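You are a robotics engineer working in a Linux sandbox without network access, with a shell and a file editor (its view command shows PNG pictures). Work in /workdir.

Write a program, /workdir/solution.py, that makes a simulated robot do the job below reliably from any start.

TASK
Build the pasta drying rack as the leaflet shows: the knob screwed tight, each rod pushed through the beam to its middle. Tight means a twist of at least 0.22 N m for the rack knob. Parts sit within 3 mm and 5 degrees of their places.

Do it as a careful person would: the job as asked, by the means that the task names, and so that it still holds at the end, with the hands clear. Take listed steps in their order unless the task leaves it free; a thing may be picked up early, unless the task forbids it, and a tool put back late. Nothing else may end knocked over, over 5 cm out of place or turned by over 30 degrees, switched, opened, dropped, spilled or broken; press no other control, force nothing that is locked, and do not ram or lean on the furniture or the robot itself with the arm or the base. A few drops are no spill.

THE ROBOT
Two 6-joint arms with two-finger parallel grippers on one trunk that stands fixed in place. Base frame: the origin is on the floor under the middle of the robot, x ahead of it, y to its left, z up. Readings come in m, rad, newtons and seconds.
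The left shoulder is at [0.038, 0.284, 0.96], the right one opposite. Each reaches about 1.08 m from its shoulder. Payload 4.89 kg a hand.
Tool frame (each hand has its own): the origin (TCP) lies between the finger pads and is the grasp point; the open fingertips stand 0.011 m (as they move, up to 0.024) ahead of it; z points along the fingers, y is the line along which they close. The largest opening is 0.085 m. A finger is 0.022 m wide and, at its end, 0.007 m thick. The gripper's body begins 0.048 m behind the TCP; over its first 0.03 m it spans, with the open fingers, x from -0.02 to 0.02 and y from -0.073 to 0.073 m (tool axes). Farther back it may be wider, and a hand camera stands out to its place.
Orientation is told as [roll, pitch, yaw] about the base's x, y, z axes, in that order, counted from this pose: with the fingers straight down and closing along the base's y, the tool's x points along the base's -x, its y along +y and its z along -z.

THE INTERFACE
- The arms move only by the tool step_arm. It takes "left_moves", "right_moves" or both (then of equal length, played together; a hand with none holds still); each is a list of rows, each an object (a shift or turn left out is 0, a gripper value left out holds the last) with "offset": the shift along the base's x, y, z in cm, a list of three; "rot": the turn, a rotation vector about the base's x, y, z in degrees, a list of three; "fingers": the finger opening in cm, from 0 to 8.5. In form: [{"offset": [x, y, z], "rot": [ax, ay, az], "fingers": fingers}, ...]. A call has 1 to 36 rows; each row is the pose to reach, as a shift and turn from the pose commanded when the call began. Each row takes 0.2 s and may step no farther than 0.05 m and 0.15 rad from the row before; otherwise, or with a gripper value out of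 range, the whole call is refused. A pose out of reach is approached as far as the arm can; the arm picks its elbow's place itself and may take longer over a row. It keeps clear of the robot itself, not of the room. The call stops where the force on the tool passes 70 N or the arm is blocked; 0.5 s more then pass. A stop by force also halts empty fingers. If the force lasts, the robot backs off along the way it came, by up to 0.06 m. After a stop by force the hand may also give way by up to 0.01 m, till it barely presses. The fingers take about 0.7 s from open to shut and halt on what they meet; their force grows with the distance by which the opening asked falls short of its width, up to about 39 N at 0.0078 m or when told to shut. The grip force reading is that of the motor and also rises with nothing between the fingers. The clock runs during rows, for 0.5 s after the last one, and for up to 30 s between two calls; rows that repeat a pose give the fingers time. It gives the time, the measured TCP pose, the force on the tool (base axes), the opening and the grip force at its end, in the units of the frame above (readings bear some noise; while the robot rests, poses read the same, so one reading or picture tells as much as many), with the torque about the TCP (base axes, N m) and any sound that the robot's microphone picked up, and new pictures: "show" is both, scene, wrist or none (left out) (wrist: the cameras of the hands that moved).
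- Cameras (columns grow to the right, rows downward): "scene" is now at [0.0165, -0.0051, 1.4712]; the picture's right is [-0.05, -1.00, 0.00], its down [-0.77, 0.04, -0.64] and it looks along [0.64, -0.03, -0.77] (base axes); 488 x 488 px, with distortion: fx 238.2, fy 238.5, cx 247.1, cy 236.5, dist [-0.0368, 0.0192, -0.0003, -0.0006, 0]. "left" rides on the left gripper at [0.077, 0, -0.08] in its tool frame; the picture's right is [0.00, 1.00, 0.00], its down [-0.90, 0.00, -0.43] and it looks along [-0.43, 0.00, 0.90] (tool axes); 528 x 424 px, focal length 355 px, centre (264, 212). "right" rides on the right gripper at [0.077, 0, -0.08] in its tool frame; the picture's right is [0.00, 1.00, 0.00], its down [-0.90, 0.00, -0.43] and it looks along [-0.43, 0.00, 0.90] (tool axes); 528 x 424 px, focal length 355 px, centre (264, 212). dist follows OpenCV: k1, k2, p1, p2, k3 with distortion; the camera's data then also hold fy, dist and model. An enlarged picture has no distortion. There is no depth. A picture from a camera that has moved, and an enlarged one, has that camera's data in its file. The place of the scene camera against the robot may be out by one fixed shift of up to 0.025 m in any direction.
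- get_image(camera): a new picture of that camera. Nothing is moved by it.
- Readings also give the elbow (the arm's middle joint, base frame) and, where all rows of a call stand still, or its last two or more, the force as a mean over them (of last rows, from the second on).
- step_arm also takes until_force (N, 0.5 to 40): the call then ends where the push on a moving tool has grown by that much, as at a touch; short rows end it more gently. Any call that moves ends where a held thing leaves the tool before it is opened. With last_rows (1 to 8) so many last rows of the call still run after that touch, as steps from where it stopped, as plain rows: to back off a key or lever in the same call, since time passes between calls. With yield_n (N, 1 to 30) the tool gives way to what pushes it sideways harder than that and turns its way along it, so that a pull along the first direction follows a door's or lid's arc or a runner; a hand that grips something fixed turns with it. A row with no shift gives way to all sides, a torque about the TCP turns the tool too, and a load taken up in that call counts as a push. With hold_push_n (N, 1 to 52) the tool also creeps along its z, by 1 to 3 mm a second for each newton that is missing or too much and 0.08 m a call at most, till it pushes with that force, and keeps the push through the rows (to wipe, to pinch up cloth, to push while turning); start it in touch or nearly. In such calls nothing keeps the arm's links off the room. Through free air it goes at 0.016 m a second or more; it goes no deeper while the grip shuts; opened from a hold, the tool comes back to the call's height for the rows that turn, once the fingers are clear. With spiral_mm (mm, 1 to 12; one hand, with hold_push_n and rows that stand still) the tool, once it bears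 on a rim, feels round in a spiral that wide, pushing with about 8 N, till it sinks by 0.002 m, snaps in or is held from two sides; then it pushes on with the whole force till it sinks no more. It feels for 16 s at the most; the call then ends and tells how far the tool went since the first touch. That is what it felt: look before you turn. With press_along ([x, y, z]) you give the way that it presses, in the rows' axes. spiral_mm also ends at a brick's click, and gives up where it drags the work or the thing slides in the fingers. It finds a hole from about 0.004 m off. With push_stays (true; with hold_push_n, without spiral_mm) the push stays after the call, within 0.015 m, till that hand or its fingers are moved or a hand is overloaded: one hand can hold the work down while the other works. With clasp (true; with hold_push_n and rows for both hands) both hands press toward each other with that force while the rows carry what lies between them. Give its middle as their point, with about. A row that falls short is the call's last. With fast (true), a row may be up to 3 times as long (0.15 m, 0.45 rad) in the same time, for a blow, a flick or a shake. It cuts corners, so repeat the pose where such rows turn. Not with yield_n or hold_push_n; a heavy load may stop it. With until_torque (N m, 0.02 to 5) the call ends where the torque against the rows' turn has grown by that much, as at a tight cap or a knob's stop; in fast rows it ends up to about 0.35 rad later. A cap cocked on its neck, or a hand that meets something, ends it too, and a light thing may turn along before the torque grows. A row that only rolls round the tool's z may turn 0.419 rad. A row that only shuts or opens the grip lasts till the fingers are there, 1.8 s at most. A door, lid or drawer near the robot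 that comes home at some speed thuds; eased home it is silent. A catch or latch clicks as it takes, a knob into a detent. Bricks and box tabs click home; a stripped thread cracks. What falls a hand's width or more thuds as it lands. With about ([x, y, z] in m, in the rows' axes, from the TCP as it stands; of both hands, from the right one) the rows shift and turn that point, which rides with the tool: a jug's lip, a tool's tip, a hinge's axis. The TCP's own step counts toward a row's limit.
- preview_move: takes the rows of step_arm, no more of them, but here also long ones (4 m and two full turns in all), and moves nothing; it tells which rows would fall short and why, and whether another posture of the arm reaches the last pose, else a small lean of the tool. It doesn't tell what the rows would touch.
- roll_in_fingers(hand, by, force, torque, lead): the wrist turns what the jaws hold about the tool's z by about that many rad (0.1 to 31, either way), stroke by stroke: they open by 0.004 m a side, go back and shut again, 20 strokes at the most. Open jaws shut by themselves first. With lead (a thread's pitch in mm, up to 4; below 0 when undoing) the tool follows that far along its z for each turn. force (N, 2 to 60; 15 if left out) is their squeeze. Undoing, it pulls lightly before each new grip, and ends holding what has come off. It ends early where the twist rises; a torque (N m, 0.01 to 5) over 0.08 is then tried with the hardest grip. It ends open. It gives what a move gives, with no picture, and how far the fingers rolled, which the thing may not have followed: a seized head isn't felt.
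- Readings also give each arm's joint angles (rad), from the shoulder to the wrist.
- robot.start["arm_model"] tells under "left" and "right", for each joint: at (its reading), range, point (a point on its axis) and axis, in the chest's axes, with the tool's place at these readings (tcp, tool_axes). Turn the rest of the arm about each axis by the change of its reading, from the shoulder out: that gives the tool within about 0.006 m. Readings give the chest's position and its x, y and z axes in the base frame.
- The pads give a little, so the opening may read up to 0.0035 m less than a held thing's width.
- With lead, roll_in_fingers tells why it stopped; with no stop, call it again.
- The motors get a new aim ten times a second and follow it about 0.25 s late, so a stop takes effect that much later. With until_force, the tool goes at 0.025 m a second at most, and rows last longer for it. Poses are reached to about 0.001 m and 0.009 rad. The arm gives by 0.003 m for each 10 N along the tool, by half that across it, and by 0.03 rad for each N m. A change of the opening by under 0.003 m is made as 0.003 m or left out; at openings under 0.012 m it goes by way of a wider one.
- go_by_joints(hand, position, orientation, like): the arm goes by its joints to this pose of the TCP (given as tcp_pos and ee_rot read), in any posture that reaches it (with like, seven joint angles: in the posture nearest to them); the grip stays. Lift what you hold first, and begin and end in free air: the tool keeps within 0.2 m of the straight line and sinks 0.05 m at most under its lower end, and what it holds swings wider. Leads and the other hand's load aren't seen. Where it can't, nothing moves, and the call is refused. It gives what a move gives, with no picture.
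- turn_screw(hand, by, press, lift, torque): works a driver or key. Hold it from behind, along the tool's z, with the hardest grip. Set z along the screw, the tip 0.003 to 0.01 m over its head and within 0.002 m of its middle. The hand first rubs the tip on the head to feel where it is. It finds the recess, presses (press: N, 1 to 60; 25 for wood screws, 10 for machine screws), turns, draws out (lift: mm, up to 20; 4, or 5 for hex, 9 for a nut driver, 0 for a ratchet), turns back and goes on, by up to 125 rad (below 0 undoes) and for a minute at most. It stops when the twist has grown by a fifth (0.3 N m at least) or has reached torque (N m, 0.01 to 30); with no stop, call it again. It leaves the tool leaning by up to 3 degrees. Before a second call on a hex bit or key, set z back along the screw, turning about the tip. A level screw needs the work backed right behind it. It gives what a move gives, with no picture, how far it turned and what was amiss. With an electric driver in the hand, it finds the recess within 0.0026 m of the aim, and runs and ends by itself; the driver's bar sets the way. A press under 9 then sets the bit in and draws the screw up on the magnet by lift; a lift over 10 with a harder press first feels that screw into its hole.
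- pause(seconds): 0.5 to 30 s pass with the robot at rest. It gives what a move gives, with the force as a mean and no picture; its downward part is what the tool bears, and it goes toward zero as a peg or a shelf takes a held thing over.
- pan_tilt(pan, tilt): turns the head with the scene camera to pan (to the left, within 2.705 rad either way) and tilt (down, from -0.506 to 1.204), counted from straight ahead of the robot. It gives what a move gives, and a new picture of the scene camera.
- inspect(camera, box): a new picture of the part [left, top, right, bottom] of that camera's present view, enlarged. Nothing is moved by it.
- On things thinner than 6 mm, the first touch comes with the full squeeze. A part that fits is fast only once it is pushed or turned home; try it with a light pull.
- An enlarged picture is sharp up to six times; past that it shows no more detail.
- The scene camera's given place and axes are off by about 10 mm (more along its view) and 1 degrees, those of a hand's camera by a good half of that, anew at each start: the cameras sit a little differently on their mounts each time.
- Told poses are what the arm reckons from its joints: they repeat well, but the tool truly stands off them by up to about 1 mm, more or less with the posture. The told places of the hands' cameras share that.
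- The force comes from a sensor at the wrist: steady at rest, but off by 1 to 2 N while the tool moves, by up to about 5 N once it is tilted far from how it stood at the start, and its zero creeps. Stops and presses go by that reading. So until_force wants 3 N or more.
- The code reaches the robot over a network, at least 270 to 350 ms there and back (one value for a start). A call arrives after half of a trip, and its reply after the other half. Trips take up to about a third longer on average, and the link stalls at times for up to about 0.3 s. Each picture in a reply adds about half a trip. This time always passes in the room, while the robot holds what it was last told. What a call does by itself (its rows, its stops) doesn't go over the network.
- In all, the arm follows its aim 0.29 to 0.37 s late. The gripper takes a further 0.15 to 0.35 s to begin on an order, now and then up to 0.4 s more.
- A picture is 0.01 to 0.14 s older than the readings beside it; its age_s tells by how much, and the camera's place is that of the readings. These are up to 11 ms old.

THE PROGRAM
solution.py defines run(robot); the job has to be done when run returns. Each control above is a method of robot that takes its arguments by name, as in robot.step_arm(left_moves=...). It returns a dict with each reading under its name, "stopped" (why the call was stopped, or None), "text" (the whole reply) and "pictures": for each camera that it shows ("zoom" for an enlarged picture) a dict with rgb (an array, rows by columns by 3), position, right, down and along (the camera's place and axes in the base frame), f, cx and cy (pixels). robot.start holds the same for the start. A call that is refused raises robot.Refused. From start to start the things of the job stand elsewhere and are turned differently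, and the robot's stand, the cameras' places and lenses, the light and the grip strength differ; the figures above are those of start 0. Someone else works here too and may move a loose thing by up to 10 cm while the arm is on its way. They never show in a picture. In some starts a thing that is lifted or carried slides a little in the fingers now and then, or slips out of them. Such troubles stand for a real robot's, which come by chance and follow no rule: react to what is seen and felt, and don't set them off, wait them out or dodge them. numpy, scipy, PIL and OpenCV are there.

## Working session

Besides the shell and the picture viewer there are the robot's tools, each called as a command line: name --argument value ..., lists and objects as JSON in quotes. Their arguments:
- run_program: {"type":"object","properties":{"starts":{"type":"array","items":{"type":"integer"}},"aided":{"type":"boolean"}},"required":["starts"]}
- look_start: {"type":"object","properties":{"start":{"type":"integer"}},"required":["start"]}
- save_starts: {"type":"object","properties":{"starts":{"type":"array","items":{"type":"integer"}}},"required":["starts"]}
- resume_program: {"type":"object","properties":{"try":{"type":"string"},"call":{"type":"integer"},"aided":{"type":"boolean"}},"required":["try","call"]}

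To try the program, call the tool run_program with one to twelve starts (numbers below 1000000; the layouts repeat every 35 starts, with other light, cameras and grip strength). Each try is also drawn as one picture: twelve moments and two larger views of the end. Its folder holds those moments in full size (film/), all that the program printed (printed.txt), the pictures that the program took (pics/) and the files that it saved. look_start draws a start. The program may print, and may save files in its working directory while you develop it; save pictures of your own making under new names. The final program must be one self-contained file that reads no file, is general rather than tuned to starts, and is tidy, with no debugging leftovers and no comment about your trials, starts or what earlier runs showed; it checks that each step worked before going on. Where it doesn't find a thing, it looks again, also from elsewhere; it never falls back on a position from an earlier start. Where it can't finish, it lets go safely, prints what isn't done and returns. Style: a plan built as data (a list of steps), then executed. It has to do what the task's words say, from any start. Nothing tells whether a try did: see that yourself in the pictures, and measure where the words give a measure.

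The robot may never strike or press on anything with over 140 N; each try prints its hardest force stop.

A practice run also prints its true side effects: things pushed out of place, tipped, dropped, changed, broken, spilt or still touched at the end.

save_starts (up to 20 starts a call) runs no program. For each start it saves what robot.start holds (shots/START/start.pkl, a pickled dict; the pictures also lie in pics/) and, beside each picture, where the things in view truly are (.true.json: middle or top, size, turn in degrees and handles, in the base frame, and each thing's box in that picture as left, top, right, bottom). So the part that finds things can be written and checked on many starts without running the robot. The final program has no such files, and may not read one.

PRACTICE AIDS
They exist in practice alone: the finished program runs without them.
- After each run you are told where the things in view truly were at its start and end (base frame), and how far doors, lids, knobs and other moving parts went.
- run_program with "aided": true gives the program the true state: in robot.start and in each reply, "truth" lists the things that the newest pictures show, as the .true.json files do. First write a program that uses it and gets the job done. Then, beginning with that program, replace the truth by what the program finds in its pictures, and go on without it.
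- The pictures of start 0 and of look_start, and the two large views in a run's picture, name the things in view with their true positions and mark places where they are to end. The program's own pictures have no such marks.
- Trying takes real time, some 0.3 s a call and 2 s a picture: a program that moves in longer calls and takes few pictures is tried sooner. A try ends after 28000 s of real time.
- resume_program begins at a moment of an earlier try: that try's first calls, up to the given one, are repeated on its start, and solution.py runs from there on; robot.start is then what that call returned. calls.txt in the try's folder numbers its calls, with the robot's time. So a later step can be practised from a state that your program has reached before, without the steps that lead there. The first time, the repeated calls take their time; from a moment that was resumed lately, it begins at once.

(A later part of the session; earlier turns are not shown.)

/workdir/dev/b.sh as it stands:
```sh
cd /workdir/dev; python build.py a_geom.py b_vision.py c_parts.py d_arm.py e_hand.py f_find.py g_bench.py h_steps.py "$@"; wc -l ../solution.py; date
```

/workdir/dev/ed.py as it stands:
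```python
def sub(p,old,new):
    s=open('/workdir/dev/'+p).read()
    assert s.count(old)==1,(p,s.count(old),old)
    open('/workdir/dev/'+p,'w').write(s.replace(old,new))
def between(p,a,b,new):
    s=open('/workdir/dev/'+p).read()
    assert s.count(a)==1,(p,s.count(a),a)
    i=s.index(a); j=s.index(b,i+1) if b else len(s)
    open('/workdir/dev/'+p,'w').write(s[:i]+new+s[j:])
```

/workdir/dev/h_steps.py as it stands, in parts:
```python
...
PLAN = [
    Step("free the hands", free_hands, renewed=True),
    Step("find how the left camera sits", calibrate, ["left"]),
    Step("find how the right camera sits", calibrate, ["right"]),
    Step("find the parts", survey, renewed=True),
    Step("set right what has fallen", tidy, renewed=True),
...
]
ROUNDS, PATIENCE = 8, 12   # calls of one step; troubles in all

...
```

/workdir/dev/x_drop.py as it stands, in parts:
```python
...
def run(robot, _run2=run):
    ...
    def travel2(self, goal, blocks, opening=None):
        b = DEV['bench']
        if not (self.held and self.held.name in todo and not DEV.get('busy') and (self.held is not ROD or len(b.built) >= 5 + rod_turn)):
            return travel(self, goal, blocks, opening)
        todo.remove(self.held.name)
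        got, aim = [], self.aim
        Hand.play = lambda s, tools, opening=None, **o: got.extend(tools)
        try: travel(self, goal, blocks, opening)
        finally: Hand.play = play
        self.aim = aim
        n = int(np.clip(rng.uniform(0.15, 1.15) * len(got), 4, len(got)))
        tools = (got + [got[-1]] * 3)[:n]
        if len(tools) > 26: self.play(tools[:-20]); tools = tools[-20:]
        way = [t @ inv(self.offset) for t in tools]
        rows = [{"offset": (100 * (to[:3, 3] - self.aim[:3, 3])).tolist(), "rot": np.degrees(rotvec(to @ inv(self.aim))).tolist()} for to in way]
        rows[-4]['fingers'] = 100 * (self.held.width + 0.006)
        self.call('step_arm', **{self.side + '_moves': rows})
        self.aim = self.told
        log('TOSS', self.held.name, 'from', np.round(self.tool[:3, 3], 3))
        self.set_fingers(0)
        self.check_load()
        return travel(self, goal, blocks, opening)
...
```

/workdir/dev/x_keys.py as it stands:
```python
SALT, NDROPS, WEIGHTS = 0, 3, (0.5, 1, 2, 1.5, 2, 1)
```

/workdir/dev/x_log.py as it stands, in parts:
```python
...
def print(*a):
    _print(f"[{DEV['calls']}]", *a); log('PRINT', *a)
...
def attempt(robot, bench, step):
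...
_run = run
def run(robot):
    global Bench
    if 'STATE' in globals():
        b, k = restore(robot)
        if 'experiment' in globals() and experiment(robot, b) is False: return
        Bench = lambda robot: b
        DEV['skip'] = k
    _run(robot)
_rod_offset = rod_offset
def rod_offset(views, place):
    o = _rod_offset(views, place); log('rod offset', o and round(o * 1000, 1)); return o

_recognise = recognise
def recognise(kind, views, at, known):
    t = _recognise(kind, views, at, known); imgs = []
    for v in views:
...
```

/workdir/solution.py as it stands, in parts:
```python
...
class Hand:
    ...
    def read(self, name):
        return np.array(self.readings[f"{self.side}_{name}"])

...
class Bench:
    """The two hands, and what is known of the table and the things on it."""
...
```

```bash
cd /workdir/dev; cat a_geom.py c_parts.py; cat ed.py lg.sh
```

```text
"""Builds the pasta drying rack: base, post, beam, spacer ring, knob and six rods."""
from collections import namedtuple
from copy import copy
from dataclasses import dataclass
from itertools import product

import cv2
import numpy as np
from scipy.spatial import ConvexHull
from scipy.spatial.transform import Rotation

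# ---------------------------------------------------------------- poses

X, Y, Z = np.eye(3)
inv = np.linalg.inv
norm = np.linalg.norm


def pose(at=(0, 0, 0), axes=np.eye(3)):
    out = np.eye(4)
    out[:3, :3], out[:3, 3] = axes, at
    return out


def shift(x=0.0, y=0.0, z=0.0):
    return pose((x, y, z))


def turn(axis, degrees):
    return pose(axes=cv2.Rodrigues(np.radians(degrees) * np.asarray(axis, float))[0])


def twist(six):
    """The pose with this shift (m) and rotation vector (rad)."""
    return pose(six[:3], cv2.Rodrigues(np.asarray(six[3:], float))[0])


def rotvec(axes):
    return Rotation.from_matrix(axes[:3, :3]).as_rotvec()


def apply(frame, points):
    return np.asarray(points, float) @ frame[:3, :3].T + frame[:3, 3]


def gap(a, b):
    """Distance (m) and angle (degrees) between two poses."""
    return norm(a[:3, 3] - b[:3, 3]), np.degrees(norm(rotvec(a[:3, :3] @ b[:3, :3].T)))


def between(a, b, share):
    axes = cv2.Rodrigues(share * rotvec(b[:3, :3] @ a[:3, :3].T))[0] @ a[:3, :3]
    return pose(a[:3, 3] + share * (b[:3, 3] - a[:3, 3]), axes)


def heading(vector):
    return np.degrees(np.arctan2(vector[1], vector[0]))


def wrap(degrees, period=360):
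    return (degrees + period / 2) % period - period / 2


DOWN = pose(axes=np.diag([-1.0, 1.0, -1.0]))


def hand_pose(at, yaw=0.0, pitch=0.0, roll=0.0):
    """Fingers down at a point; a pitch below zero points them ahead, along the yaw."""
    return pose(at) @ turn(Z, yaw) @ turn(Y, pitch) @ turn(X, roll) @ DOWN


# ---------------------------------------------------------------- the parts
# Base, beam, spacer and knob count from the middle of their underside, the post from the middle of its foot
# (x toward the stud), a rod from its middle (x along it).

PLATE_HALF, PLATE_TOP, BOSS_HALF, BOSS_TOP, SOCKET_HALF, SOCKET_FLOOR = 0.095, 0.020, 0.032, 0.036, 0.0124, 0.006
POST_HALF, POST_TOP, STUD_TOP, STUD_RADIUS = 0.012, 0.235, 0.277, 0.003
BEAM_HALF, BEAM_SIDE, BEAM_TOP, NOTCH_HALF, NOTCH_DEPTH = 0.14, 0.013, 0.030, 0.0123, 0.006
HOLES, HOLE_HEIGHT, HOLE_RADIUS, BORE_RADIUS = (0.04, -0.04, 0.08, -0.08, 0.12, -0.12), 0.017, 0.00535, 0.0035
SPACER_RADIUS, SPACER_TOP, SPACER_CHAMFER, SPACER_MOUTH = 0.0125, 0.009, 0.0005, 0.0043
KNOB_RADIUS, KNOB_TOP, KNOB_BORE = 0.017, 0.027, 0.0033
KNOB_PROFILE = [(0.012, 0), (0.012, 0.006), (KNOB_RADIUS, 0.010), (KNOB_RADIUS, 0.023), (0.013, KNOB_TOP)]   # radius, height
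ROD_RADIUS, ROD_HALF, BAND_HALF, ROD_CHAMFER, ROD_FLAT = 0.005, 0.1201, 0.013, 0.0025, 0.0034
PLAY = HOLE_RADIUS - ROD_RADIUS
RAIL, RAIL_HALF, RAIL_TOP, BOARD_END, BOARD_TOP = (0.062, 0.078), 0.125, 0.017, 0.121, 0.006


def base_outline(eye):
    return np.vstack([square(PLATE_HALF, PLATE_TOP, 0.005), square(BOSS_HALF, BOSS_TOP, 0.003),
                      square(SOCKET_HALF, BOSS_TOP, 0.0015)])


def post_outline(eye):
    body = box_edges((0, -POST_HALF, -POST_HALF), (POST_TOP, POST_HALF, POST_HALF), eye, 0.002, 0.0009)
    stud = flanks((POST_TOP + 0.002) * X, (STUD_TOP - 0.002) * X, STUD_RADIUS, eye, 0.0007)
    core = block((0.001, -0.011, -0.011), (POST_TOP - 0.001, 0.011, 0.011))
    return np.vstack([body, stud[~hidden(stud[:, :3], eye, [core])]])


def beam_outline(eye):
    edges = box_edges((-BEAM_HALF, -BEAM_SIDE, 0), (BEAM_HALF, BEAM_SIDE, BEAM_TOP), eye, 0.003)
    out = [edges[(np.abs(edges[:, 0]) > NOTCH_HALF + 0.001) | (edges[:, 2] > NOTCH_DEPTH)]]
    if eye[2] - BEAM_TOP > 0.2 * norm(eye):
        out.append(circle((0, 0, BEAM_TOP), BORE_RADIUS, count=20))
    side = np.sign(eye[1]) * BEAM_SIDE
    if eye[2] < 0.5 * norm(eye):
        notch = [(-NOTCH_HALF, -side, 0), (-NOTCH_HALF, side, 0), (-NOTCH_HALF, side, NOTCH_DEPTH),
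                 (NOTCH_HALF, side, NOTCH_DEPTH), (NOTCH_HALF, side, 0), (NOTCH_HALF, -side, 0)]
        lines = [line(a, b, 0.001) for a, b in zip(notch, notch[1:])]
        out += lines if eye[2] < -0.1 * norm(eye) else lines[1:-1]
    if eye[2] < -0.4 * norm(eye):
        out.append(circle((0, 0, NOTCH_DEPTH), BORE_RADIUS, count=20))
    for x in HOLES:
        if abs(eye[1]) - BEAM_SIDE > 0.3 * norm(eye - x * X):
            out.append(circle((x, side, HOLE_HEIGHT), HOLE_RADIUS, X, Z, 28))
    return np.vstack(out)


def spacer_outline(eye):
    bottom, rim = (circle(z * Z, SPACER_RADIUS, count=48) for z in (SPACER_CHAMFER, SPACER_TOP - SPACER_CHAMFER))
    out = [facing_arc(bottom, SPACER_CHAMFER * Z, eye, 0.25)]
    if eye[2] > 0.7 * norm(eye):   # from above, the chamfers don't stand out from the face
        return np.vstack(out + [rim, circle((SPACER_TOP + BORE_RADIUS - SPACER_MOUTH) * Z, BORE_RADIUS)])
    return np.vstack(out + [facing_arc(rim, SPACER_TOP * Z, eye, 0.25), circle(SPACER_TOP * Z, SPACER_MOUTH),
                            circle(SPACER_TOP * Z, SPACER_RADIUS - SPACER_CHAMFER, count=48)])


def knob_outline(eye):
    radii, heights = np.array(KNOB_PROFILE).T
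    out = [circle(z * Z, radius, count=int(3000 * radius)) for radius, z in KNOB_PROFILE] + [circle(0 * Z, KNOB_BORE)]
    if norm(eye[:2]) > 0.4 * norm(eye):
        out += [flanks(heights[k] * Z, heights[k + 1] * Z, radii[k], eye, 0.001) for k in (0, 2)]
    edges = np.vstack(out)
    sight = eye - edges[:, :3]
    rays = edges[:, None, :3] + np.arange(0.0015, 0.04, 0.002)[:, None] * (sight / norm(sight, axis=1)[:, None])[:, None]
    inside = norm(rays[..., :2], axis=-1) < np.interp(rays[..., 2], heights, radii, 0, 0)
    return edges[~inside.any(1)]


def rod_outline(eye):
    end = ROD_HALF - ROD_CHAMFER
    out = [flanks(-end * X, end * X, ROD_RADIUS, eye, 0.004)]
    ring = circle((0, 0, 0), 1, Y, Z, 40)[:, :3]
    upper = ring @ eye - ROD_RADIUS > 0.4 * norm(eye[1:])
    for side in (1, -1):
        band, rim, flat = (circle(side * x * X, radius, Y, Z, 40)
                           for x, radius in ((BAND_HALF, ROD_RADIUS), (end, ROD_RADIUS), (ROD_HALF, ROD_FLAT)))
        sight = eye - flat[:, :3]
        chamfer = np.sum((ring * ROD_CHAMFER + side * (ROD_RADIUS - ROD_FLAT) * X) * sight, 1) > 0
        out += [band[upper], rim[upper & ~chamfer], flat[chamfer | (side * sight[:, 0] > 0.1 * norm(sight[0]))]]
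    return np.vstack(out)


def rest_outline(eye):
    out = [line((side * x, -RAIL_HALF, RAIL_TOP), (side * x, RAIL_HALF, RAIL_TOP), 0.005) for side in (1, -1) for x in RAIL]
    for side in (1, -1):
        out.append(line((-RAIL[0], side * BOARD_END, BOARD_TOP), (RAIL[0], side * BOARD_END, BOARD_TOP), 0.005))
        out += [line((s * RAIL[0], side * RAIL_HALF, RAIL_TOP), (s * RAIL[1], side * RAIL_HALF, RAIL_TOP)) for s in (1, -1)]
    return np.vstack(out)


def upright_block(half_x, half_y, bottom, top):
    return block((-half_x, -half_y, bottom), (half_x, half_y, top))


def lying_block(half, start, end):
    return block((start, -half, -half), (end, half, half))


@dataclass(eq=False)
class Kind:
    name: str
    outline: object
    blocks: list
    width: float    # between the fingers
    level: float    # of its own frame over the table
    period: float   # the degrees after which it looks the same; 0 if it is round


BASE = Kind("base", base_outline, [upright_block(PLATE_HALF, PLATE_HALF, 0, PLATE_TOP),
                                   upright_block(BOSS_HALF, BOSS_HALF, PLATE_TOP, BOSS_TOP)], 2 * BOSS_HALF, 0, 90)
POST = Kind("post", post_outline, [lying_block(POST_HALF, 0, POST_TOP), lying_block(STUD_RADIUS, POST_TOP, STUD_TOP)],
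            2 * POST_HALF, POST_HALF, 360)
BEAM = Kind("beam", beam_outline, [upright_block(BEAM_HALF, BEAM_SIDE, 0, BEAM_TOP)], 2 * BEAM_SIDE, 0, 180)
SPACER = Kind("spacer ring", spacer_outline, [upright_block(0.012, 0.012, 0, SPACER_TOP)], 2 * SPACER_RADIUS, 0, 0)
KNOB = Kind("knob", knob_outline, [upright_block(0.016, 0.016, 0, KNOB_TOP)], 2 * KNOB_RADIUS, 0, 0)
ROD = Kind("rod", rod_outline, [lying_block(ROD_RADIUS, -ROD_HALF, ROD_HALF)], 2 * ROD_RADIUS, ROD_RADIUS, 180)
REST = Kind("rod rest", rest_outline,
            [block((side * RAIL[0], -RAIL_HALF, 0), (side * RAIL[1], RAIL_HALF, RAIL_TOP)) for side in (1, -1)]
            + [block((-RAIL[0], side * 0.095, 0), (RAIL[0], side * 0.131, BOARD_TOP)) for side in (1, -1)], 0, 0, 180)
KINDS = (BASE, REST, BEAM, POST, ROD, KNOB, SPACER)


# ---------------------------------------------------------------- the gripper

OPEN = 0.085
PAD_HALF, PAD_LENGTH, PAD_THICK, PAD_CORNER, PAD_RUBBER = 0.011, 0.0376, 0.00667, 0.0048, 0.00157
NOMINAL_MOUNT = shift(0.077, 0, -0.0795) @ turn(Y, -25.45) @ turn(Z, 90)


def fingertip(opening):
    """How far the fingertips stand ahead of the TCP; they swing on an arc as they close."""
    return np.sqrt(0.05643 ** 2 - (opening / 2 - 0.00595) ** 2) - 0.0316


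def pad_outline(opening):
    def outline(eye):
        out = []
        tip = fingertip(opening)
        corner = np.array([PAD_HALF - PAD_CORNER, 0, tip - PAD_CORNER])
        for side in (1, -1):
            def at(x, outward, back):
                return x, side * (opening / 2 + 0.00013 + outward), tip - back

            crest = flanks(corner + Y * side * (opening / 2 + 0.001), corner + Y * side * (opening / 2 + 0.0065),
                           PAD_CORNER, eye, 0.0004)
            out += [crest[crest[:, 2] > corner[2]],
                    line(at(-PAD_HALF, 0, 0.006), at(-PAD_HALF, 0, 0.036), 0.001),
                    line(at(-0.006, 0, 0), at(0.006, 0, 0), 0.001),
                    line(at(-PAD_HALF, 0, PAD_LENGTH), at(-PAD_HALF, 0.0024, PAD_LENGTH), 0.0005),
                    line(at(PAD_HALF, 0.002, PAD_LENGTH), at(PAD_HALF, PAD_THICK, PAD_LENGTH), 0.0004),
                    line(at(PAD_HALF, PAD_THICK, 0.005), at(PAD_HALF, PAD_THICK, 0.036), 0.001),
                    line(at(PAD_HALF, PAD_RUBBER, 0.005), at(PAD_HALF, PAD_RUBBER, 0.036), 0.001)]
        return np.vstack(out)
    return outline


def finger_screens(opening):
    """Blocks that cover the fingers in a picture."""
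    tip, inner = fingertip(opening), opening / 2 - 0.0006
    return [block((-x, side * inner, back), (x, side * (inner + thick), front)) for side in (1, -1)
            for x, thick, back, front in ((0.0118, 0.0085, -0.03, tip + 0.0008), (0.009, 0.018, -0.04, tip - 0.005),
                                          (0.021, 0.04, -0.07, tip - 0.036))]


def hand_balls(opening):
    """Centres and radii of balls that fill the hand, in the tool frame."""
    tip, half = fingertip(opening), opening / 2
    balls = [(0, 0, -0.075, 0.027), (0, 0, -0.11, 0.042), (0, 0, -0.15, 0.042), (0, 0, -0.19, 0.046),
             (0, 0, -0.242, 0.062), (0.077, 0, -0.09, 0.03), (0.045, 0, -0.11, 0.025)]
    for side in (1, -1):
        balls += [(x, side * (half + 0.0035), tip - back, 0.0035) for x in (-0.007, 0, 0.007) for back in (0.004, 0.01)]
        balls += [(x, side * (half + 0.007), tip - 0.021, 0.007) for x in (-0.005, 0.005)]
        balls += [(0, side * (half + 0.011), tip - 0.04, 0.013), (0, side * (half / 2 + 0.032), -0.062, 0.021)]
    return np.array(balls)


def carried(frames, balls):
    """The balls at each of these poses."""
    centres = np.einsum("...ij,bj->...bi", frames[..., :3, :3], balls[:, :3]) + frames[..., None, :3, 3]
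    return np.concatenate([centres, np.broadcast_to(balls[:, 3:], centres.shape[:-1] + (1,))], -1)


def clearance(balls, blocks):
    """The least distance between any of the balls and any of the blocks."""
    least = np.full(balls.shape[:-2], np.inf)
    for frame, half in blocks:
        out = np.abs((balls[..., :3] - frame[:3, 3]) @ frame[:3, :3]) - half
        apart = norm(np.maximum(out, 0), axis=-1) + np.minimum(out.max(-1), 0) - balls[..., 3]
        least = np.minimum(least, apart.min(-1))
    return least


def fill(blocks, spacing=0.015):
    """Points (balls of no size) over the faces of the blocks."""
    out = []
    for frame, half in blocks:
        grid = np.stack(np.meshgrid(*[np.linspace(-h, h, 2 + int(2 * h / spacing)) for h in half]), -1).reshape(-1, 3)
        out.append(apply(frame, grid))
    return np.pad(np.vstack(out), ((0, 0), (0, 1)))


def edge_maps(view, blur):
    """For each of eight directions, how much edge across it lies near each pixel."""
    image = np.log(20 + cv2.GaussianBlur(view.rgb, (0, 0), 1.2))
    dx, dy = (cv2.Sobel(image, cv2.CV_32F, *way) / 8 for way in ((1, 0), (0, 1)))
    return np.stack([cv2.GaussianBlur(np.minimum(norm(dx * float(np.cos(a)) + dy * float(np.sin(a)), axis=2), 0.05), (0, 0), blur)
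                     for a in np.arange(8) * np.pi / 8])


def sweep(views, outline, frame, candidates, blur, count, most=400):
    """Of the candidate moves of a pose, so many unlike ones that bring its outline nearest to edges in the views."""
    def pixels(view, points, moves):
        local = (inv(view.camera) @ frame @ moves).astype(np.float32)
        seen = points.astype(np.float32) @ local[:, :3, :3].transpose(0, 2, 1) + local[:, None, :3, 3]
        return np.round(view.centre + view.f * seen[..., :2] / np.maximum(seen[..., 2:], 1e-3)).astype(int)

    merits, samples = np.zeros(len(candidates)), []
    for view in views:
        points, _, normals = (part[::1 + len(part) // most] for part in visible_outline(view, outline, frame))
        which = np.round(np.arctan2(normals[:, 1], normals[:, 0]) / np.pi * 8).astype(int) % 8
        maps = np.pad(edge_maps(view, blur), ((0, 0), (0, 1), (0, 1)))
        for first in range(0, len(candidates), 1000):
            at = np.clip(pixels(view, points, candidates[first:first + 1000]), -1, view.size)
            merits[first:first + 1000] += maps[which, at[..., 1], at[..., 0]].sum(1)
        samples.append((view, points, normals))
    best = candidates[np.argsort(-merits)[:3000]]
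    across, chosen = np.hstack([np.sum(pixels(view, points, best) * normals, -1) for view, points, normals in samples]), []
    while across.size and len(chosen) < count:
        chosen.append(frame @ best[0])
        unlike = np.mean(np.abs(across - across[0]), 1) >= 1.5 * blur
        best, across = best[unlike], across[unlike]
    return chosen


def lattice(*ranges):
    """Poses on a grid: for each of x, y, z (m) and the turns about them (degrees) a half range and a step."""
    ranges = list(ranges) + [None] * (6 - len(ranges))
    axes = [np.zeros(1) if r is None else np.arange(-round(r[0] / r[1]), round(r[0] / r[1]) + 1) * r[1] for r in ranges]
    grid = np.stack(np.meshgrid(*axes), -1).reshape(-1, 6)
    out = np.tile(np.eye(4), (len(grid), 1, 1))
    out[:, :3, 3], out[:, :3, :3] = grid[:, :3], Rotation.from_rotvec(np.radians(grid[:, 3:])).as_matrix()
    return out


def track(outline, views, guess, freedom, reach, moves, carriers=None):
    """Like fit, but where the outline isn't clearly at the guess, it is also sought at these moves of it."""
    def merit(fitted):
        return (fitted.support + fitted.weakest) * min(1, fitted.count / max(1, 0.85 * fits[0].count))

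    fits = [fit(outline, views, guess, freedom, reach, carriers)]
    if fits[0].quality < CLEAR:
        carrier = carriers[0] if carriers else np.eye(4)
        blur = np.clip(0.0007 * pixels_per_metre(views[0], outline, carrier @ guess), 1.5, 10)
        starts = [inv(carrier) @ start for start in sweep(views[:1], outline, carrier @ guess, moves, blur, 8)]
        fits += [fit(outline, views, start, freedom, reach, carriers) for start in starts]
        fits.append(fit(outline, views, max(fits, key=merit).pose, freedom, reach / 2, carriers))
    return max(fits, key=merit)


def find_mount(shots):
    """The camera's pose on the hand, from pictures of the empty fingers: (picture, opening) pairs."""
    views = [View(picture, NOMINAL_MOUNT) for picture, _ in shots]
    outlines = [pad_outline(opening) for _, opening in shots]
    (tool,) = sweep(views[:1], lambda eye: outlines[0](eye)[::2], np.eye(4), lattice(*[(0.024, 0.0015)] * 3), 2.0, 1)
    fitted = fit(outlines[0], views[:1], tool, (0.01, 0.01, 0.01, 1, 1, 1), 0.002)
    fitted = fit(outlines, views, fitted.pose, (0.01, 0.01, 0.01, 1, 1, 1), 0.0007)
    return inv(fitted.pose) @ NOMINAL_MOUNT, fitted.support
def sub(p,old,new):
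    s=open('/workdir/dev/'+p).read()
    assert s.count(old)==1,(p,s.count(old),old)
    open('/workdir/dev/'+p,'w').write(s.replace(old,new))
def between(p,a,b,new):
    s=open('/workdir/dev/'+p).read()
    assert s.count(a)==1,(p,s.count(a),a)
    i=s.index(a); j=s.index(b,i+1) if b else len(s)
    open('/workdir/dev/'+p,'w').write(s[:i]+new+s[j:])
# lg.sh run_start from to [all]
f=/workdir/runs/$1/log.txt
awk -F'[][]' -v a=$2 -v b=$3 '$2>=a && $2<=b' $f | sed 's/step_arm //; s/right_moves/R/; s/left_moves/L/; s/(\(right\|left\) hand).*//; s/  */ /g' | if [ -z "$4" ]; then grep -v '^\[[0-9]*\] \(L=\|R=\|pause\)' ; else sed 's/ M \[[^]]*\] o/ o/'; fi | cut -c1-${W:-170}
```

```bash
cd /workdir/dev; cat > /tmp/e1.py <<'EOF'
import sys; sys.path.insert(0,'/workdir/dev')
from ed import *
sub('x_drop.py', "tools = (got + [got[-1]] * 3)[:n]", "tools = (got + [got[-1]] * 4)[:max(n, 4)]")
between('h_steps.py', "def run(robot):", None, '''def run(robot):
    bench, todo, failed = Bench(robot), list(PLAN), []
    while todo and len(failed) < PATIENCE and failed.count(todo[0]) < ATTEMPTS:
        if attempt(robot, bench, todo[0]):
            todo.pop(0)
        else:
            failed.append(todo[0])
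            todo = [step for step in PLAN if step in todo or step.renewed]
    if not todo:
        print("The rack is built.")
        return
    for step in (PLAN[0], PLAN[-1]):
        any(attempt(robot, bench, step) for _ in range(3))
    print("Not done:", "; ".join(step.title for step in todo if not step.renewed))
''')
sub('h_steps.py', "ROUNDS, PATIENCE = 8, 12   # calls of one step; troubles in all", "ROUNDS, ATTEMPTS, PATIENCE = 8, 6, 14   # calls in one attempt at a step; failed attempts at one step; in all")
EOF
python /tmp/e1.py; sh b.sh x_log.py x_drop.py x_keys.py; export OMP_NUM_THREADS=1 OPENBLAS_NUM_THREADS=1; python -c "import ast;ast.parse(open('../solution.py').read())"; du -sh /workdir/runs; df -h /workdir | tail -1
```

```text
2236 ../solution.py
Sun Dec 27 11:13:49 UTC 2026
3.6G	/workdir/runs
/dev/vda        252G  5.1G   77G   7% /
```

run_program --starts '[2,7,9,4,5,10]' --aided true

```text
start 2: the program ran to its end; ended at 1015 s after 361 calls; force stops 0; side effects: none; picture: runs/026_start2/film.png
truly, at the start (base frame, m): pasta rack base middle [0.983, -0.13, 0.758], turned -90.0 degrees; rack post middle [0.894, 0.067, 0.752], turned -92.0 degrees; rack beam middle [0.858, 0.117, 0.755], turned -2.0 degrees; spacer ring middle [0.8, -0.125, 0.744], turned 141.0 degrees; drying rod middle [0.741, -0.384, 0.757], turned -6.0 degrees; drying rod middle [0.781, -0.389, 0.757], turned -6.0 degrees; drying rod middle [0.82, -0.393, 0.757], turned -6.0 degrees; drying rod middle [0.86, -0.397, 0.757], turned -6.0 degrees; drying rod middle [0.9, -0.402, 0.757], turned -6.0 degrees; drying rod middle [0.94, -0.406, 0.757], turned -6.0 degrees; rack knob middle [0.805, 0.179, 0.753], turned -167.0 degrees; rod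 rest middle [0.841, -0.395, 0.748], turned -96.0 degrees
truly, at the end (base frame, m): pasta rack base middle [0.821, 0.151, 0.758], turned -45.0 degrees; rack post middle [0.821, 0.151, 0.884], turned -135.0 degrees; rack beam middle [0.821, 0.151, 0.99], turned -45.0 degrees; spacer ring middle [0.876, 0.164, 0.764], turned 168.0 degrees; drying rod middle [0.741, -0.384, 0.757], turned -6.0 degrees; drying rod middle [0.781, -0.389, 0.757], turned -6.0 degrees; drying rod middle [0.82, -0.393, 0.757], turned -6.0 degrees; drying rod middle [0.86, -0.397, 0.757], turned -6.0 degrees; drying rod middle [0.9, -0.402, 0.757], turned -6.0 degrees; drying rod middle [0.94, -0.406, 0.757], turned -6.0 degrees; rack knob middle [0.74, 0.479, 0.753], turned -122.0 degrees
[42] clear the site: the beam slipped out of the fingers
[89] clear the site: the post slipped out of the fingers
[182] put the spacer ring on the stud: the spacer ring slipped out of the fingers
[209] set right what has fallen: neither hand gets at the fallen spacer ring
[236] set right what has fallen: neither hand gets at the fallen spacer ring
[259] set right what has fallen: neither hand gets at the fallen spacer ring
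[286] set right what has fallen: neither hand gets at the fallen spacer ring
[310] set right what has fallen: neither hand gets at the fallen spacer ring
[337] set right what has fallen: neither hand gets at the fallen spacer ring
[361] Not done: put the spacer ring on the stud; screw the knob on; take the hands away

start 7: the program ran to its end; ended at 1285 s after 460 calls; force stops 0; side effects: none; picture: runs/026_start7/film.png
truly, at the start (base frame, m): pasta rack base middle [0.857, -0.112, 0.758], turned 65.0 degrees; rack post middle [0.967, 0.046, 0.752], turned -90.0 degrees; rack beam middle [1.027, 0.238, 0.755], turned 80.0 degrees; spacer ring middle [0.842, 0.264, 0.744], turned -118.0 degrees; drying rod middle [0.723, -0.416, 0.757], turned -1.0 degrees; drying rod middle [0.763, -0.416, 0.757], turned -1.0 degrees; drying rod middle [0.803, -0.417, 0.757], turned -1.0 degrees; drying rod middle [0.843, -0.417, 0.757], turned -1.0 degrees; drying rod middle [0.883, -0.418, 0.757], turned -1.0 degrees; drying rod middle [0.923, -0.418, 0.757], turned -1.0 degrees; rack knob middle [0.744, 0.151, 0.753], turned -148.0 degrees; rod rest middle [0.824, -0.417, 0.748], turned -91.0 degrees
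truly, at the end (base frame, m): pasta rack base middle [0.805, 0.106, 0.758], turned 125.0 degrees; rack post middle [0.805, 0.106, 0.884], turned -146.0 degrees; rack beam middle [0.806, 0.106, 0.99], turned -56.0 degrees; spacer ring middle [0.805, 0.105, 1.009], turned -146.0 degrees; drying rod middle [0.723, -0.416, 0.757], turned -1.0 degrees; drying rod middle [0.763, -0.416, 0.757], turned -1.0 degrees; drying rod middle [0.85, 0.04, 0.991], turned 124.0 degrees; drying rod middle [0.784, 0.14, 0.992], turned 124.0 degrees; drying rod middle [0.827, 0.073, 0.991], turned 124.0 degrees; drying rod middle [0.923, -0.418, 0.757], turned -1.0 degrees; rack knob middle [0.806, 0.106, 1.027], turned -172.0 degrees
[41] clear the site: the post slipped out of the fingers
[141] lay the beam on the post: the beam slipped out of the fingers
[200] lay the beam on the post: the beam slipped out of the fingers
[382] push the first middle rod to its middle: the rod slipped out of the fingers
[460] The rack is built.

start 9: the program ran to its end; ended at 2095 s after 895 calls; force stops 0; side effects: none; picture: runs/026_start9/film.png
truly, at the start (base frame, m): pasta rack base middle [0.778, -0.047, 0.758], turned 70.0 degrees; rack post middle [0.832, 0.109, 0.752], turned -93.0 degrees; rack beam middle [0.837, 0.164, 0.755], turned 0.0 degrees; spacer ring middle [0.907, 0.36, 0.744], turned 21.0 degrees; drying rod middle [0.693, -0.322, 0.757], turned 4.0 degrees; drying rod middle [0.733, -0.319, 0.757], turned 4.0 degrees; drying rod middle [0.773, -0.317, 0.757], turned 4.0 degrees; drying rod middle [0.813, -0.314, 0.757], turned 4.0 degrees; drying rod middle [0.853, -0.312, 0.757], turned 4.0 degrees; drying rod middle [0.893, -0.309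, 0.757], turned 4.0 degrees; rack knob middle [0.76, 0.335, 0.753], turned -28.0 degrees; rod rest middle [0.793, -0.315, 0.748], turned -86.0 degrees
truly, at the end (base frame, m): pasta rack base middle [0.761, 0.063, 0.758], turned 44.0 degrees; rack post middle [0.761, 0.063, 0.884], turned -137.0 degrees; rack beam middle [0.761, 0.064, 0.99], turned 133.0 degrees; spacer ring middle [0.761, 0.063, 1.009], turned 16.0 degrees; drying rod middle [0.693, -0.322, 0.757], turned 4.0 degrees; drying rod middle [0.733, -0.319, 0.757], turned 4.0 degrees; drying rod middle [0.772, -0.317, 0.757], turned 4.0 degrees; drying rod middle [0.858, 0.21, 0.745], turned 45.0 degrees; drying rod middle [0.789, 0.034, 0.991], turned 133.0 degrees; drying rod middle [0.892, -0.309, 0.757], turned 4.0 degrees; rack knob middle [0.761, 0.063, 1.027], turned -78.0 degrees
[35] clear the site: the beam slipped out of the fingers
[70] clear the site: the beam slipped out of the fingers
[200] screw the knob on: the knob slipped out of the fingers
[303] push the second inner rod to its middle: the rod slipped out of the fingers
[433] push the second inner rod to its middle: it doesn't come right
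[546] push the second inner rod to its middle: it doesn't come right
[659] push the second inner rod to its middle: it doesn't come right
[772] push the second inner rod to its middle: it doesn't come right
[885] push the second inner rod to its middle: it doesn't come right
[895] Not done: push the second inner rod to its middle; take the hands away

start 4: the program ran to its end; ended at 900 s after 296 calls; force stops 0; side effects: none; picture: runs/026_start4/film.png
truly, at the start (base frame, m): pasta rack base middle [0.8, -0.142, 0.758], turned -105.0 degrees; rack post middle [0.815, 0.015, 0.752], turned -95.0 degrees; rack beam middle [0.817, 0.106, 0.755], turned -165.0 degrees; spacer ring middle [0.775, 0.209, 0.744], turned 155.0 degrees; drying rod middle [0.698, -0.456, 0.757], turned 16.0 degrees; drying rod middle [0.736, -0.444, 0.757], turned 16.0 degrees; drying rod middle [0.775, -0.433, 0.757], turned 16.0 degrees; drying rod middle [0.813, -0.422, 0.757], turned 16.0 degrees; drying rod middle [0.852, -0.41, 0.757], turned 16.0 degrees; drying rod middle [0.89, -0.399, 0.757], turned 16.0 degrees; rack knob middle [0.911, 0.232, 0.753], turned 29.0 degrees; rod rest middle [0.795, -0.427, 0.748], turned -74.0 degrees
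truly, at the end (base frame, m): pasta rack base middle [0.769, 0.038, 0.758], turned -51.0 degrees; rack post middle [0.769, 0.038, 0.884], turned -140.0 degrees; rack beam middle [0.769, 0.038, 0.99], turned 130.0 degrees; spacer ring middle [0.769, 0.038, 1.009], turned 116.0 degrees; drying rod middle [0.698, -0.456, 0.757], turned 16.0 degrees; drying rod middle [0.736, -0.444, 0.757], turned 16.0 degrees; drying rod middle [0.775, -0.433, 0.757], turned 16.0 degrees; drying rod middle [0.813, -0.422, 0.757], turned 16.0 degrees; drying rod middle [0.852, -0.41, 0.757], turned 16.0 degrees; drying rod middle [0.89, -0.399, 0.757], turned 16.0 degrees; rack knob middle [0.769, 0.038, 1.027], turned -85.0 degrees
[50] clear the site: the fingers missed the post
[86] clear the site: the post slipped out of the fingers
[121] set the base on the site: the base slipped out of the fingers
[204] screw the knob on: the knob slipped out of the fingers
[296] The rack is built.

start 5: the program ran to its end; ended at 1910 s after 617 calls; force stops 0; side effects: none; picture: runs/026_start5/film.png
truly, at the start (base frame, m): pasta rack base middle [0.9, -0.06, 0.758], turned -95.0 degrees; rack post middle [0.858, 0.1, 0.752], turned -90.0 degrees; rack beam middle [0.904, 0.292, 0.755], turned -97.0 degrees; spacer ring middle [0.666, 0.243, 0.744], turned 52.0 degrees; drying rod middle [0.73, -0.355, 0.757], turned -7.0 degrees; drying rod middle [0.77, -0.36, 0.757], turned -7.0 degrees; drying rod middle [0.81, -0.364, 0.757], turned -7.0 degrees; drying rod middle [0.849, -0.369, 0.757], turned -7.0 degrees; drying rod middle [0.889, -0.374, 0.757], turned -7.0 degrees; drying rod middle [0.929, -0.378, 0.757], turned -7.0 degrees; rack knob middle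 [0.723, -0.019, 0.753], turned 35.0 degrees; rod rest middle [0.83, -0.367, 0.748], turned -97.0 degrees
truly, at the end (base frame, m): pasta rack base middle [0.76, 0.061, 0.758], turned -45.0 degrees; rack post middle [0.76, 0.061, 0.884], turned -136.0 degrees; rack beam middle [0.76, 0.061, 0.99], turned 133.0 degrees; drying rod middle [0.729, -0.355, 0.757], turned -7.0 degrees; drying rod middle [0.769, -0.36, 0.757], turned -7.0 degrees; drying rod middle [0.809, -0.364, 0.757], turned -7.0 degrees; drying rod middle [0.849, -0.369, 0.757], turned -7.0 degrees; drying rod middle [0.764, -0.036, 0.765], turned -40.0 degrees; drying rod middle [0.928, -0.378, 0.757], turned -7.0 degrees; rack knob middle [0.76, 0.061, 1.027], turned -80.0 degrees
[55] clear the site: the knob slipped out of the fingers
[197] put the spacer ring on the stud: the spacer ring slipped out of the fingers
[300] push the first inner rod to its middle: the rod slipped out of the fingers
[365] find the parts: not to be found: rod
[428] find the parts: not to be found: rod
[491] find the parts: not to be found: rod
[552] find the parts: not to be found: rod
[553] find the parts: the right arm was stopped on its way: fell short
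[614] find the parts: not to be found: rod
[617] Not done: push the first inner rod to its middle; take the hands away

start 10: the program ran to its end; ended at 1257 s after 421 calls; force stops 0; side effects: none; picture: runs/026_start10/film.png
truly, at the start (base frame, m): pasta rack base middle [0.886, -0.005, 0.758], turned 52.0 degrees; rack post middle [0.896, 0.16, 0.752], turned -89.0 degrees; rack beam middle [0.827, 0.272, 0.755], turned -24.0 degrees; drying rod middle [0.746, -0.291, 0.757], turned -1.0 degrees; drying rod middle [0.786, -0.292, 0.757], turned -1.0 degrees; drying rod middle [0.826, -0.293, 0.757], turned -1.0 degrees; drying rod middle [0.866, -0.294, 0.757], turned -1.0 degrees; drying rod middle [0.906, -0.295, 0.757], turned -1.0 degrees; drying rod middle [0.946, -0.296, 0.757], turned -1.0 degrees; rack knob middle [0.807, 0.423, 0.753], turned 122.0 degrees; rod rest middle [0.847, -0.293, 0.748], turned -91.0 degrees
truly, at the end (base frame, m): pasta rack base middle [0.886, -0.005, 0.758], turned 52.0 degrees; rack post middle [1.214, 0.354, 0.752], turned -171.0 degrees; rack beam middle [0.862, 0.331, 0.755], turned 0.0 degrees; drying rod middle [0.746, -0.291, 0.757], turned -1.0 degrees; drying rod middle [0.786, -0.292, 0.757], turned -1.0 degrees; drying rod middle [0.826, -0.293, 0.757], turned -1.0 degrees; drying rod middle [0.866, -0.294, 0.757], turned -1.0 degrees; drying rod middle [0.906, -0.295, 0.757], turned -1.0 degrees; drying rod middle [0.946, -0.296, 0.757], turned -1.0 degrees; rack knob middle [0.807, 0.423, 0.753], turned 122.0 degrees
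[51] clear the site: the post slipped out of the fingers
[115] find the parts: not to be found: post
[172] find the parts: not to be found: post
[228] find the parts: not to be found: post
[291] find the parts: not to be found: post
[357] find the parts: not to be found: post
[420] find the parts: not to be found: post
[421] Not done: stand the post in the socket; lay the beam on the post; put the spacer ring on the stud; screw the knob on; take the hands away
```

```bash
cd /workdir/dev; W=200 sh lg.sh 026_start9 295 345; echo; W=220 sh lg.sh 026_start5 295 366
```

```text
[296] fit f296_087_locate_moved S 0.97 W 0.99 152 moved mm [-0.2 0.5 0.2] deg [-0. -0.1 0.1] at [ 0.8116 -0.3119 0.7562] 93.8
[300] TRUE drying rod [0.812, -0.314, 0.816] -18.0 86
[301] fit f301_089_regard_rod S 0.93 W 0.95 122 moved mm [ 0.7 -0.1 0.1] deg [ 0. -3.6 -0. ]
[302] TRUE drying rod [0.882, -0.08, 0.748] 95.0 91
[302] TOSS rod from [ 0.756 -0.045 1.239]
[303] TRUE drying rod [0.882, -0.086, 0.745] 95.0 90
[303] PRINT push the second inner rod to its middle: the rod slipped out of the fingers
[303] STEP free the hands t 850.9
[306] STEP find the parts t 855.8
[315] stock top 0.7390 missing ['rod'] rod rest [ 0.79 -0.313 0.739] 93; rod [ 0.732 -0.317 0.756] 93; rod [ 0.772 -0.314 0.756] 93; rod [ 0.892 -0.306 0.756] 93; rod [ 0.692 -0.32 0.756] 93;
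[318] fit f318_090_find_beam_beam S 0.99 W 0.99 408 moved mm [ 0.2 0.5 -0.4] deg [ 0.1 -0. -0. ] at [0.7599 0.065 0.9743] -46.9
[318] rod offset None
[323] examine f323_091_examine_rod at [ 0.882 -0.081 0.744] 5 -> ('mid', array([ 0.8812, -0.0846, 0.7445]), 'x', array([1. , 0.09, 0. ]), 'z', array([-0., -0., 1.]), 'flat', np.True_)
[323] STEP set right what has fallen t 906.7
[323] STEP choose a site for the rack t 906.7
[323] STEP clear the site t 906.7
[323] STEP set the base on the site t 906.7
[323] STEP lay the parts ready t 906.7
[323] STEP push the second inner rod to its middle t 906.7
[324] take rod left cost 9.7 opening 0.02 spin mm [0. 0. 0.] deg [ 0. 0. 180.] goal mm [950. 120. 744.] deg [ 0. 0. 105.]
[328] fit f328_092_locate_moved S 0.94 W 0.91 154 moved mm [ 2.3 -1.8 1.9] deg [-0. -0.1 -0. ] at [ 0.8837 -0.0861 0.7459] 5.3
[332] TRUE drying rod [0.882, -0.086, 0.805] 95.0 90
[333] fit f333_094_regard_rod S 1.00 W 1.00 110 moved mm [-0.6 -0. 0.8] deg [-0.1 -0.3 0.1]
[334] TRUE drying rod [0.917, 0.111, 1.354] 135.0 100
[335] TRUE drying rod [0.967, 0.118, 0.957] -174.0 158
[336] TRUE drying rod [0.95, 0.121, 0.792] 8.0 91
[337] fit f337_096_regard_rod S 1.00 W 1.00 112 moved mm [ 0.1 -0. 1.2] deg [ 0.2 -1. -0.1]
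[338] TRUE drying rod [0.949, 0.12, 0.756] 13.0 90
[339] TRUE drying rod [0.949, 0.12, 0.745] 15.0 90
[339] let go rod mm [ 174.7 -50.6 -248.4] deg [ 0.5 0.7 62. ]
[341] take rod left cost 2.6 opening 0.02 spin mm [0. 0. 0.] deg [ 0. 0. 180.] goal mm [890. 180. 744.] deg [ 0. 0. -45.]
[344] fit f344_097_locate_moved S 0.99 W 1.00 148 moved mm [ 0.9 -0.8 0.9] deg [ 0. -0.3 0.2] at [0.9505 0.1211 0.7449] 105.2

[297] TRUE drying rod [0.888, -0.374, 0.817] -7.0 90
[298] fit f298_096_regard_rod S 0.90 W 0.95 122 moved mm [0.9 0.1 0.3] deg [-0.1 0.2 -0.1]
[299] TRUE drying rod [0.764, -0.036, 0.765] -40.0 90
[299] TOSS rod from [ 0.722 -0.028 1.112]
[300] PRINT push the first inner rod to its middle: the rod slipped out of the fingers
[300] STEP free the hands t 823.8
[303] STEP find the parts t 828.2
[312] stock top 0.7385 missing ['rod'] rod rest [ 0.825 -0.366 0.738] 83; rod [ 0.848 -0.368 0.755] 83; rod [ 0.807 -0.363 0.755] 83; rod [ 0.768 -0.359 0.755] 83; rod [ 0.927 -0.378 0.755] 83; rod [ 0.728 -0.354 0.755] 
[315] fit f315_097_find_beam_beam S 0.98 W 0.97 445 moved mm [2.2 1.2 0.2] deg [ 0.3 -0.2 -0.4] at [0.7599 0.0606 0.9741] -46.7
[315] rod offset None
[320] examine f320_098_examine_rod at [ 1.077 -0.184 0.755] 71 -> None
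[326] examine f326_099_examine_rod at [ 0.762 -0.039 0.743] 50 -> None
[331] examine f331_100_examine_rod at [ 0.792 -0.027 0.743] 40 -> None
[335] examine f335_101_examine_rod at [ 0.768 -0.006 0.743] 60 -> None
[343] examine f343_102_examine_rod at [0.768 0.024 0.743] 70 -> None
[353] stock top 0.7385 missing ['rod'] rod rest [ 0.825 -0.366 0.738] 83; rod [ 0.848 -0.368 0.755] 83; rod [ 0.807 -0.363 0.755] 83; rod [ 0.768 -0.359 0.755] 83; rod [ 0.927 -0.378 0.755] 83; rod [ 0.728 -0.354 0.755] 
[358] examine f358_103_examine_rod at [ 0.753 -0.015 0.743] 63 -> None
[365] examine f365_104_examine_rod at [0.759 0.033 0.743] 75 -> None
[365] PRINT find the parts: not to be found: rod
[365] STEP free the hands t 1033.0
[365] STEP find the parts t 1033.0
```

```bash
cd /workdir/dev; W=200 sh lg.sh 026_start9 340 560 | grep -E 'take|PRINT'; echo; W=220 sh lg.sh 026_start10 40 116; echo;  W=220 sh lg.sh 026_start2 178 210
```

```text
[341] take rod left cost 2.6 opening 0.02 spin mm [0. 0. 0.] deg [ 0. 0. 180.] goal mm [890. 180. 744.] deg [ 0. 0. -45.]
[355] take rod left cost 1.9 opening 0.02 spin mm [0. 0. 0.] deg [0. 0. 0.] goal mm [830. 270. 744.] deg [0. 0. 0.]
[368] take rod left cost 1.1 opening 0.02 spin mm [0. 0. 0.] deg [0. 0. 0.] goal mm [860. 210. 744.] deg [ 0. 0. -45.]
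[381] take rod left cost 1.3 opening 0.02 spin mm [0. 0. 0.] deg [0. 0. 0.] goal mm [830. 270. 744.] deg [0. 0. 0.]
[394] take rod left cost 1.1 opening 0.02 spin mm [0. 0. 0.] deg [0. 0. 0.] goal mm [860. 210. 744.] deg [ 0. 0. -45.]
[407] take rod left cost 1.3 opening 0.02 spin mm [0. 0. 0.] deg [0. 0. 0.] goal mm [830. 270. 744.] deg [0. 0. 0.]
[420] take rod left cost 1.1 opening 0.02 spin mm [0. 0. 0.] deg [0. 0. 0.] goal mm [860. 210. 744.] deg [ 0. 0. -45.]
[433] PRINT push the second inner rod to its middle: it doesn't come right
[442] take rod left cost 1.3 opening 0.02 spin mm [0. 0. 0.] deg [0. 0. 0.] goal mm [830. 270. 744.] deg [0. 0. 0.]
[455] take rod left cost 1.1 opening 0.02 spin mm [0. 0. 0.] deg [0. 0. 0.] goal mm [860. 210. 744.] deg [ 0. 0. -45.]
[468] take rod left cost 1.3 opening 0.02 spin mm [0. 0. 0.] deg [0. 0. 0.] goal mm [830. 270. 744.] deg [0. 0. 0.]
[481] take rod left cost 1.1 opening 0.02 spin mm [0. 0. 0.] deg [0. 0. 0.] goal mm [860. 210. 744.] deg [ 0. 0. -45.]
[494] take rod left cost 1.3 opening 0.02 spin mm [0. 0. 0.] deg [0. 0. 0.] goal mm [830. 270. 744.] deg [0. 0. 0.]
[507] take rod left cost 1.1 opening 0.02 spin mm [0. 0. 0.] deg [0. 0. 0.] goal mm [860. 210. 744.] deg [ 0. 0. -45.]
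[520] take rod left cost 1.3 opening 0.02 spin mm [0. 0. 0.] deg [0. 0. 0.] goal mm [830. 270. 744.] deg [0. 0. 0.]
[533] take rod left cost 1.1 opening 0.02 spin mm [0. 0. 0.] deg [0. 0. 0.] goal mm [860. 210. 744.] deg [ 0. 0. -45.]
[546] PRINT push the second inner rod to its middle: it doesn't come right
[555] take rod left cost 1.3 opening 0.02 spin mm [0. 0. 0.] deg [0. 0. 0.] goal mm [830. 270. 744.] deg [0. 0. 0.]

[40] TRUE rack beam [0.862, 0.329, 0.755] 0.0 0
[42] take post left cost 5.9 opening 0.033 spin mm [0. 0. 0.] deg [0. 0. 0.] goal mm [1003.5 479.6 751.3] deg [ 0. 0. 165.]
[44] fit f044_007_locate_moved S 0.99 W 0.99 296 moved mm [0.4 0.3 1.3] deg [0. 0. 0.1] at [0.7549 0.1592 0.7526] 0.8
[48] TRUE rack post [0.895, 0.16, 0.812] -89.0 90
[49] fit f049_009_regard_post S 0.99 W 0.99 120 moved mm [-0.1 -0.1 0.8] deg [ 0. -0.2 0.1]
[50] TRUE rack post [1.214, 0.354, 0.752] -171.0 90
[50] TRUE rack beam [0.862, 0.331, 0.755] 0.0 0
[50] TRUE lid [1.34, 0.489, 0.866] -102.0 0
[50] TRUE stoneware jar [1.34, 0.489, 0.801] -102.0 0
[50] TOSS post from [0.93 0.363 0.922]
[51] PRINT clear the site: the post slipped out of the fingers
[51] STEP free the hands t 106.9
[51] STEP find the parts t 106.9
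[59] stock top 0.7393 missing ['post'] base [ 0.884 -0.005 0.739] 52; rod rest [ 0.843 -0.295 0.739] 88; rod [ 0.866 -0.295 0.756] 88; rod [ 0.906 -0.296 0.756] 88; rod [ 0.826 -0.294 0.756] 88; rod [ 0.785 -0.293 0.756]
[64] examine f064_010_examine_post at [1.012 0.716 0.751] 100 -> None
[70] examine f070_011_examine_post at [1.092 0.705 0.751] 84 -> None
[73] TRUE jam biscuit [0.971, -0.974, 0.76] -80.0 0
[73] TRUE lemon cake [0.875, -0.974, 0.762] -90.0 0
[73] TRUE brownie [0.779, -0.974, 0.762] -100.0 0
[73] TRUE serving board [0.875, -1.01, 0.746] -90.0 0
[77] examine f077_012_examine_post at [ 0.952 -0.711 0.751] -144 -> None
[83] examine f083_013_examine_post at [1.007 0.673 0.751] 116 -> None
[92] stock top 0.7393 missing ['post'] base [ 0.884 -0.005 0.739] 52; rod rest [ 0.843 -0.295 0.739] 88; rod [ 0.866 -0.295 0.756] 88; rod [ 0.906 -0.296 0.756] 88; rod [ 0.826 -0.294 0.756] 88; rod [ 0.785 -0.293 0.756]
[97] examine f097_014_examine_post at [1.012 0.728 0.751] 100 -> None
[102] TRUE money tin [1.34, 0.849, 0.785] -78.0 0
[103] examine f103_015_examine_post at [1.031 0.694 0.751] 116 -> None
[109] examine f109_016_examine_post at [1.007 0.697 0.751] 116 -> None
[115] examine f115_017_examine_post at [1.04 0.651 0.751] 132 -> None
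[115] PRINT find the parts: not to be found: post
[115] STEP free the hands t 302.2
[115] STEP find the parts t 302.2

[179] TRUE spacer ring [0.8, -0.125, 0.804] 141.0 0
[180] fit f180_067_regard_spacer S 0.93 W 0.91 104 moved mm [-0.2 0. -0.1] deg [ 0.1 0.3 -0. ]
[181] TRUE spacer ring [0.876, 0.164, 0.764] 168.0 180
[181] TOSS spacer ring from [0.828 0.203 1.069]
[182] PRINT put the spacer ring on the stud: the spacer ring slipped out of the fingers
[182] STEP free the hands t 450.3
[182] STEP find the parts t 450.3
[190] stock top 0.7398 missing ['spacer ring'] rod rest [ 0.838 -0.395 0.74 ] 83; rod [ 0.821 -0.393 0.757] 83; rod [ 0.901 -0.402 0.757] 83; rod [ 0.861 -0.398 0.757] 83; rod [ 0.781 -0.389 0.757] 83; rod [ 0.741 -0.385
[194] examine f194_068_examine_spacer at [0.822 0.153 1.009] -15 -> None
[202] examine f202_069_examine_spacer at [1.131 0.011 0.744] 0 -> None
[209] examine f209_070_examine_spacer at [0.876 0.165 0.744] 0 -> ('mid', array([0.8773, 0.165 , 0.764 ]), 'x', array([ 1. , -0.01, -0. ]), 'z', array([0., 0., 1.]), 'flat', np.False_)
[209] STEP set right what has fallen t 537.1
[209] PRINT set right what has fallen: neither hand gets at the fallen spacer ring
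[209] STEP free the hands t 537.1
[209] STEP find the parts t 537.1
```

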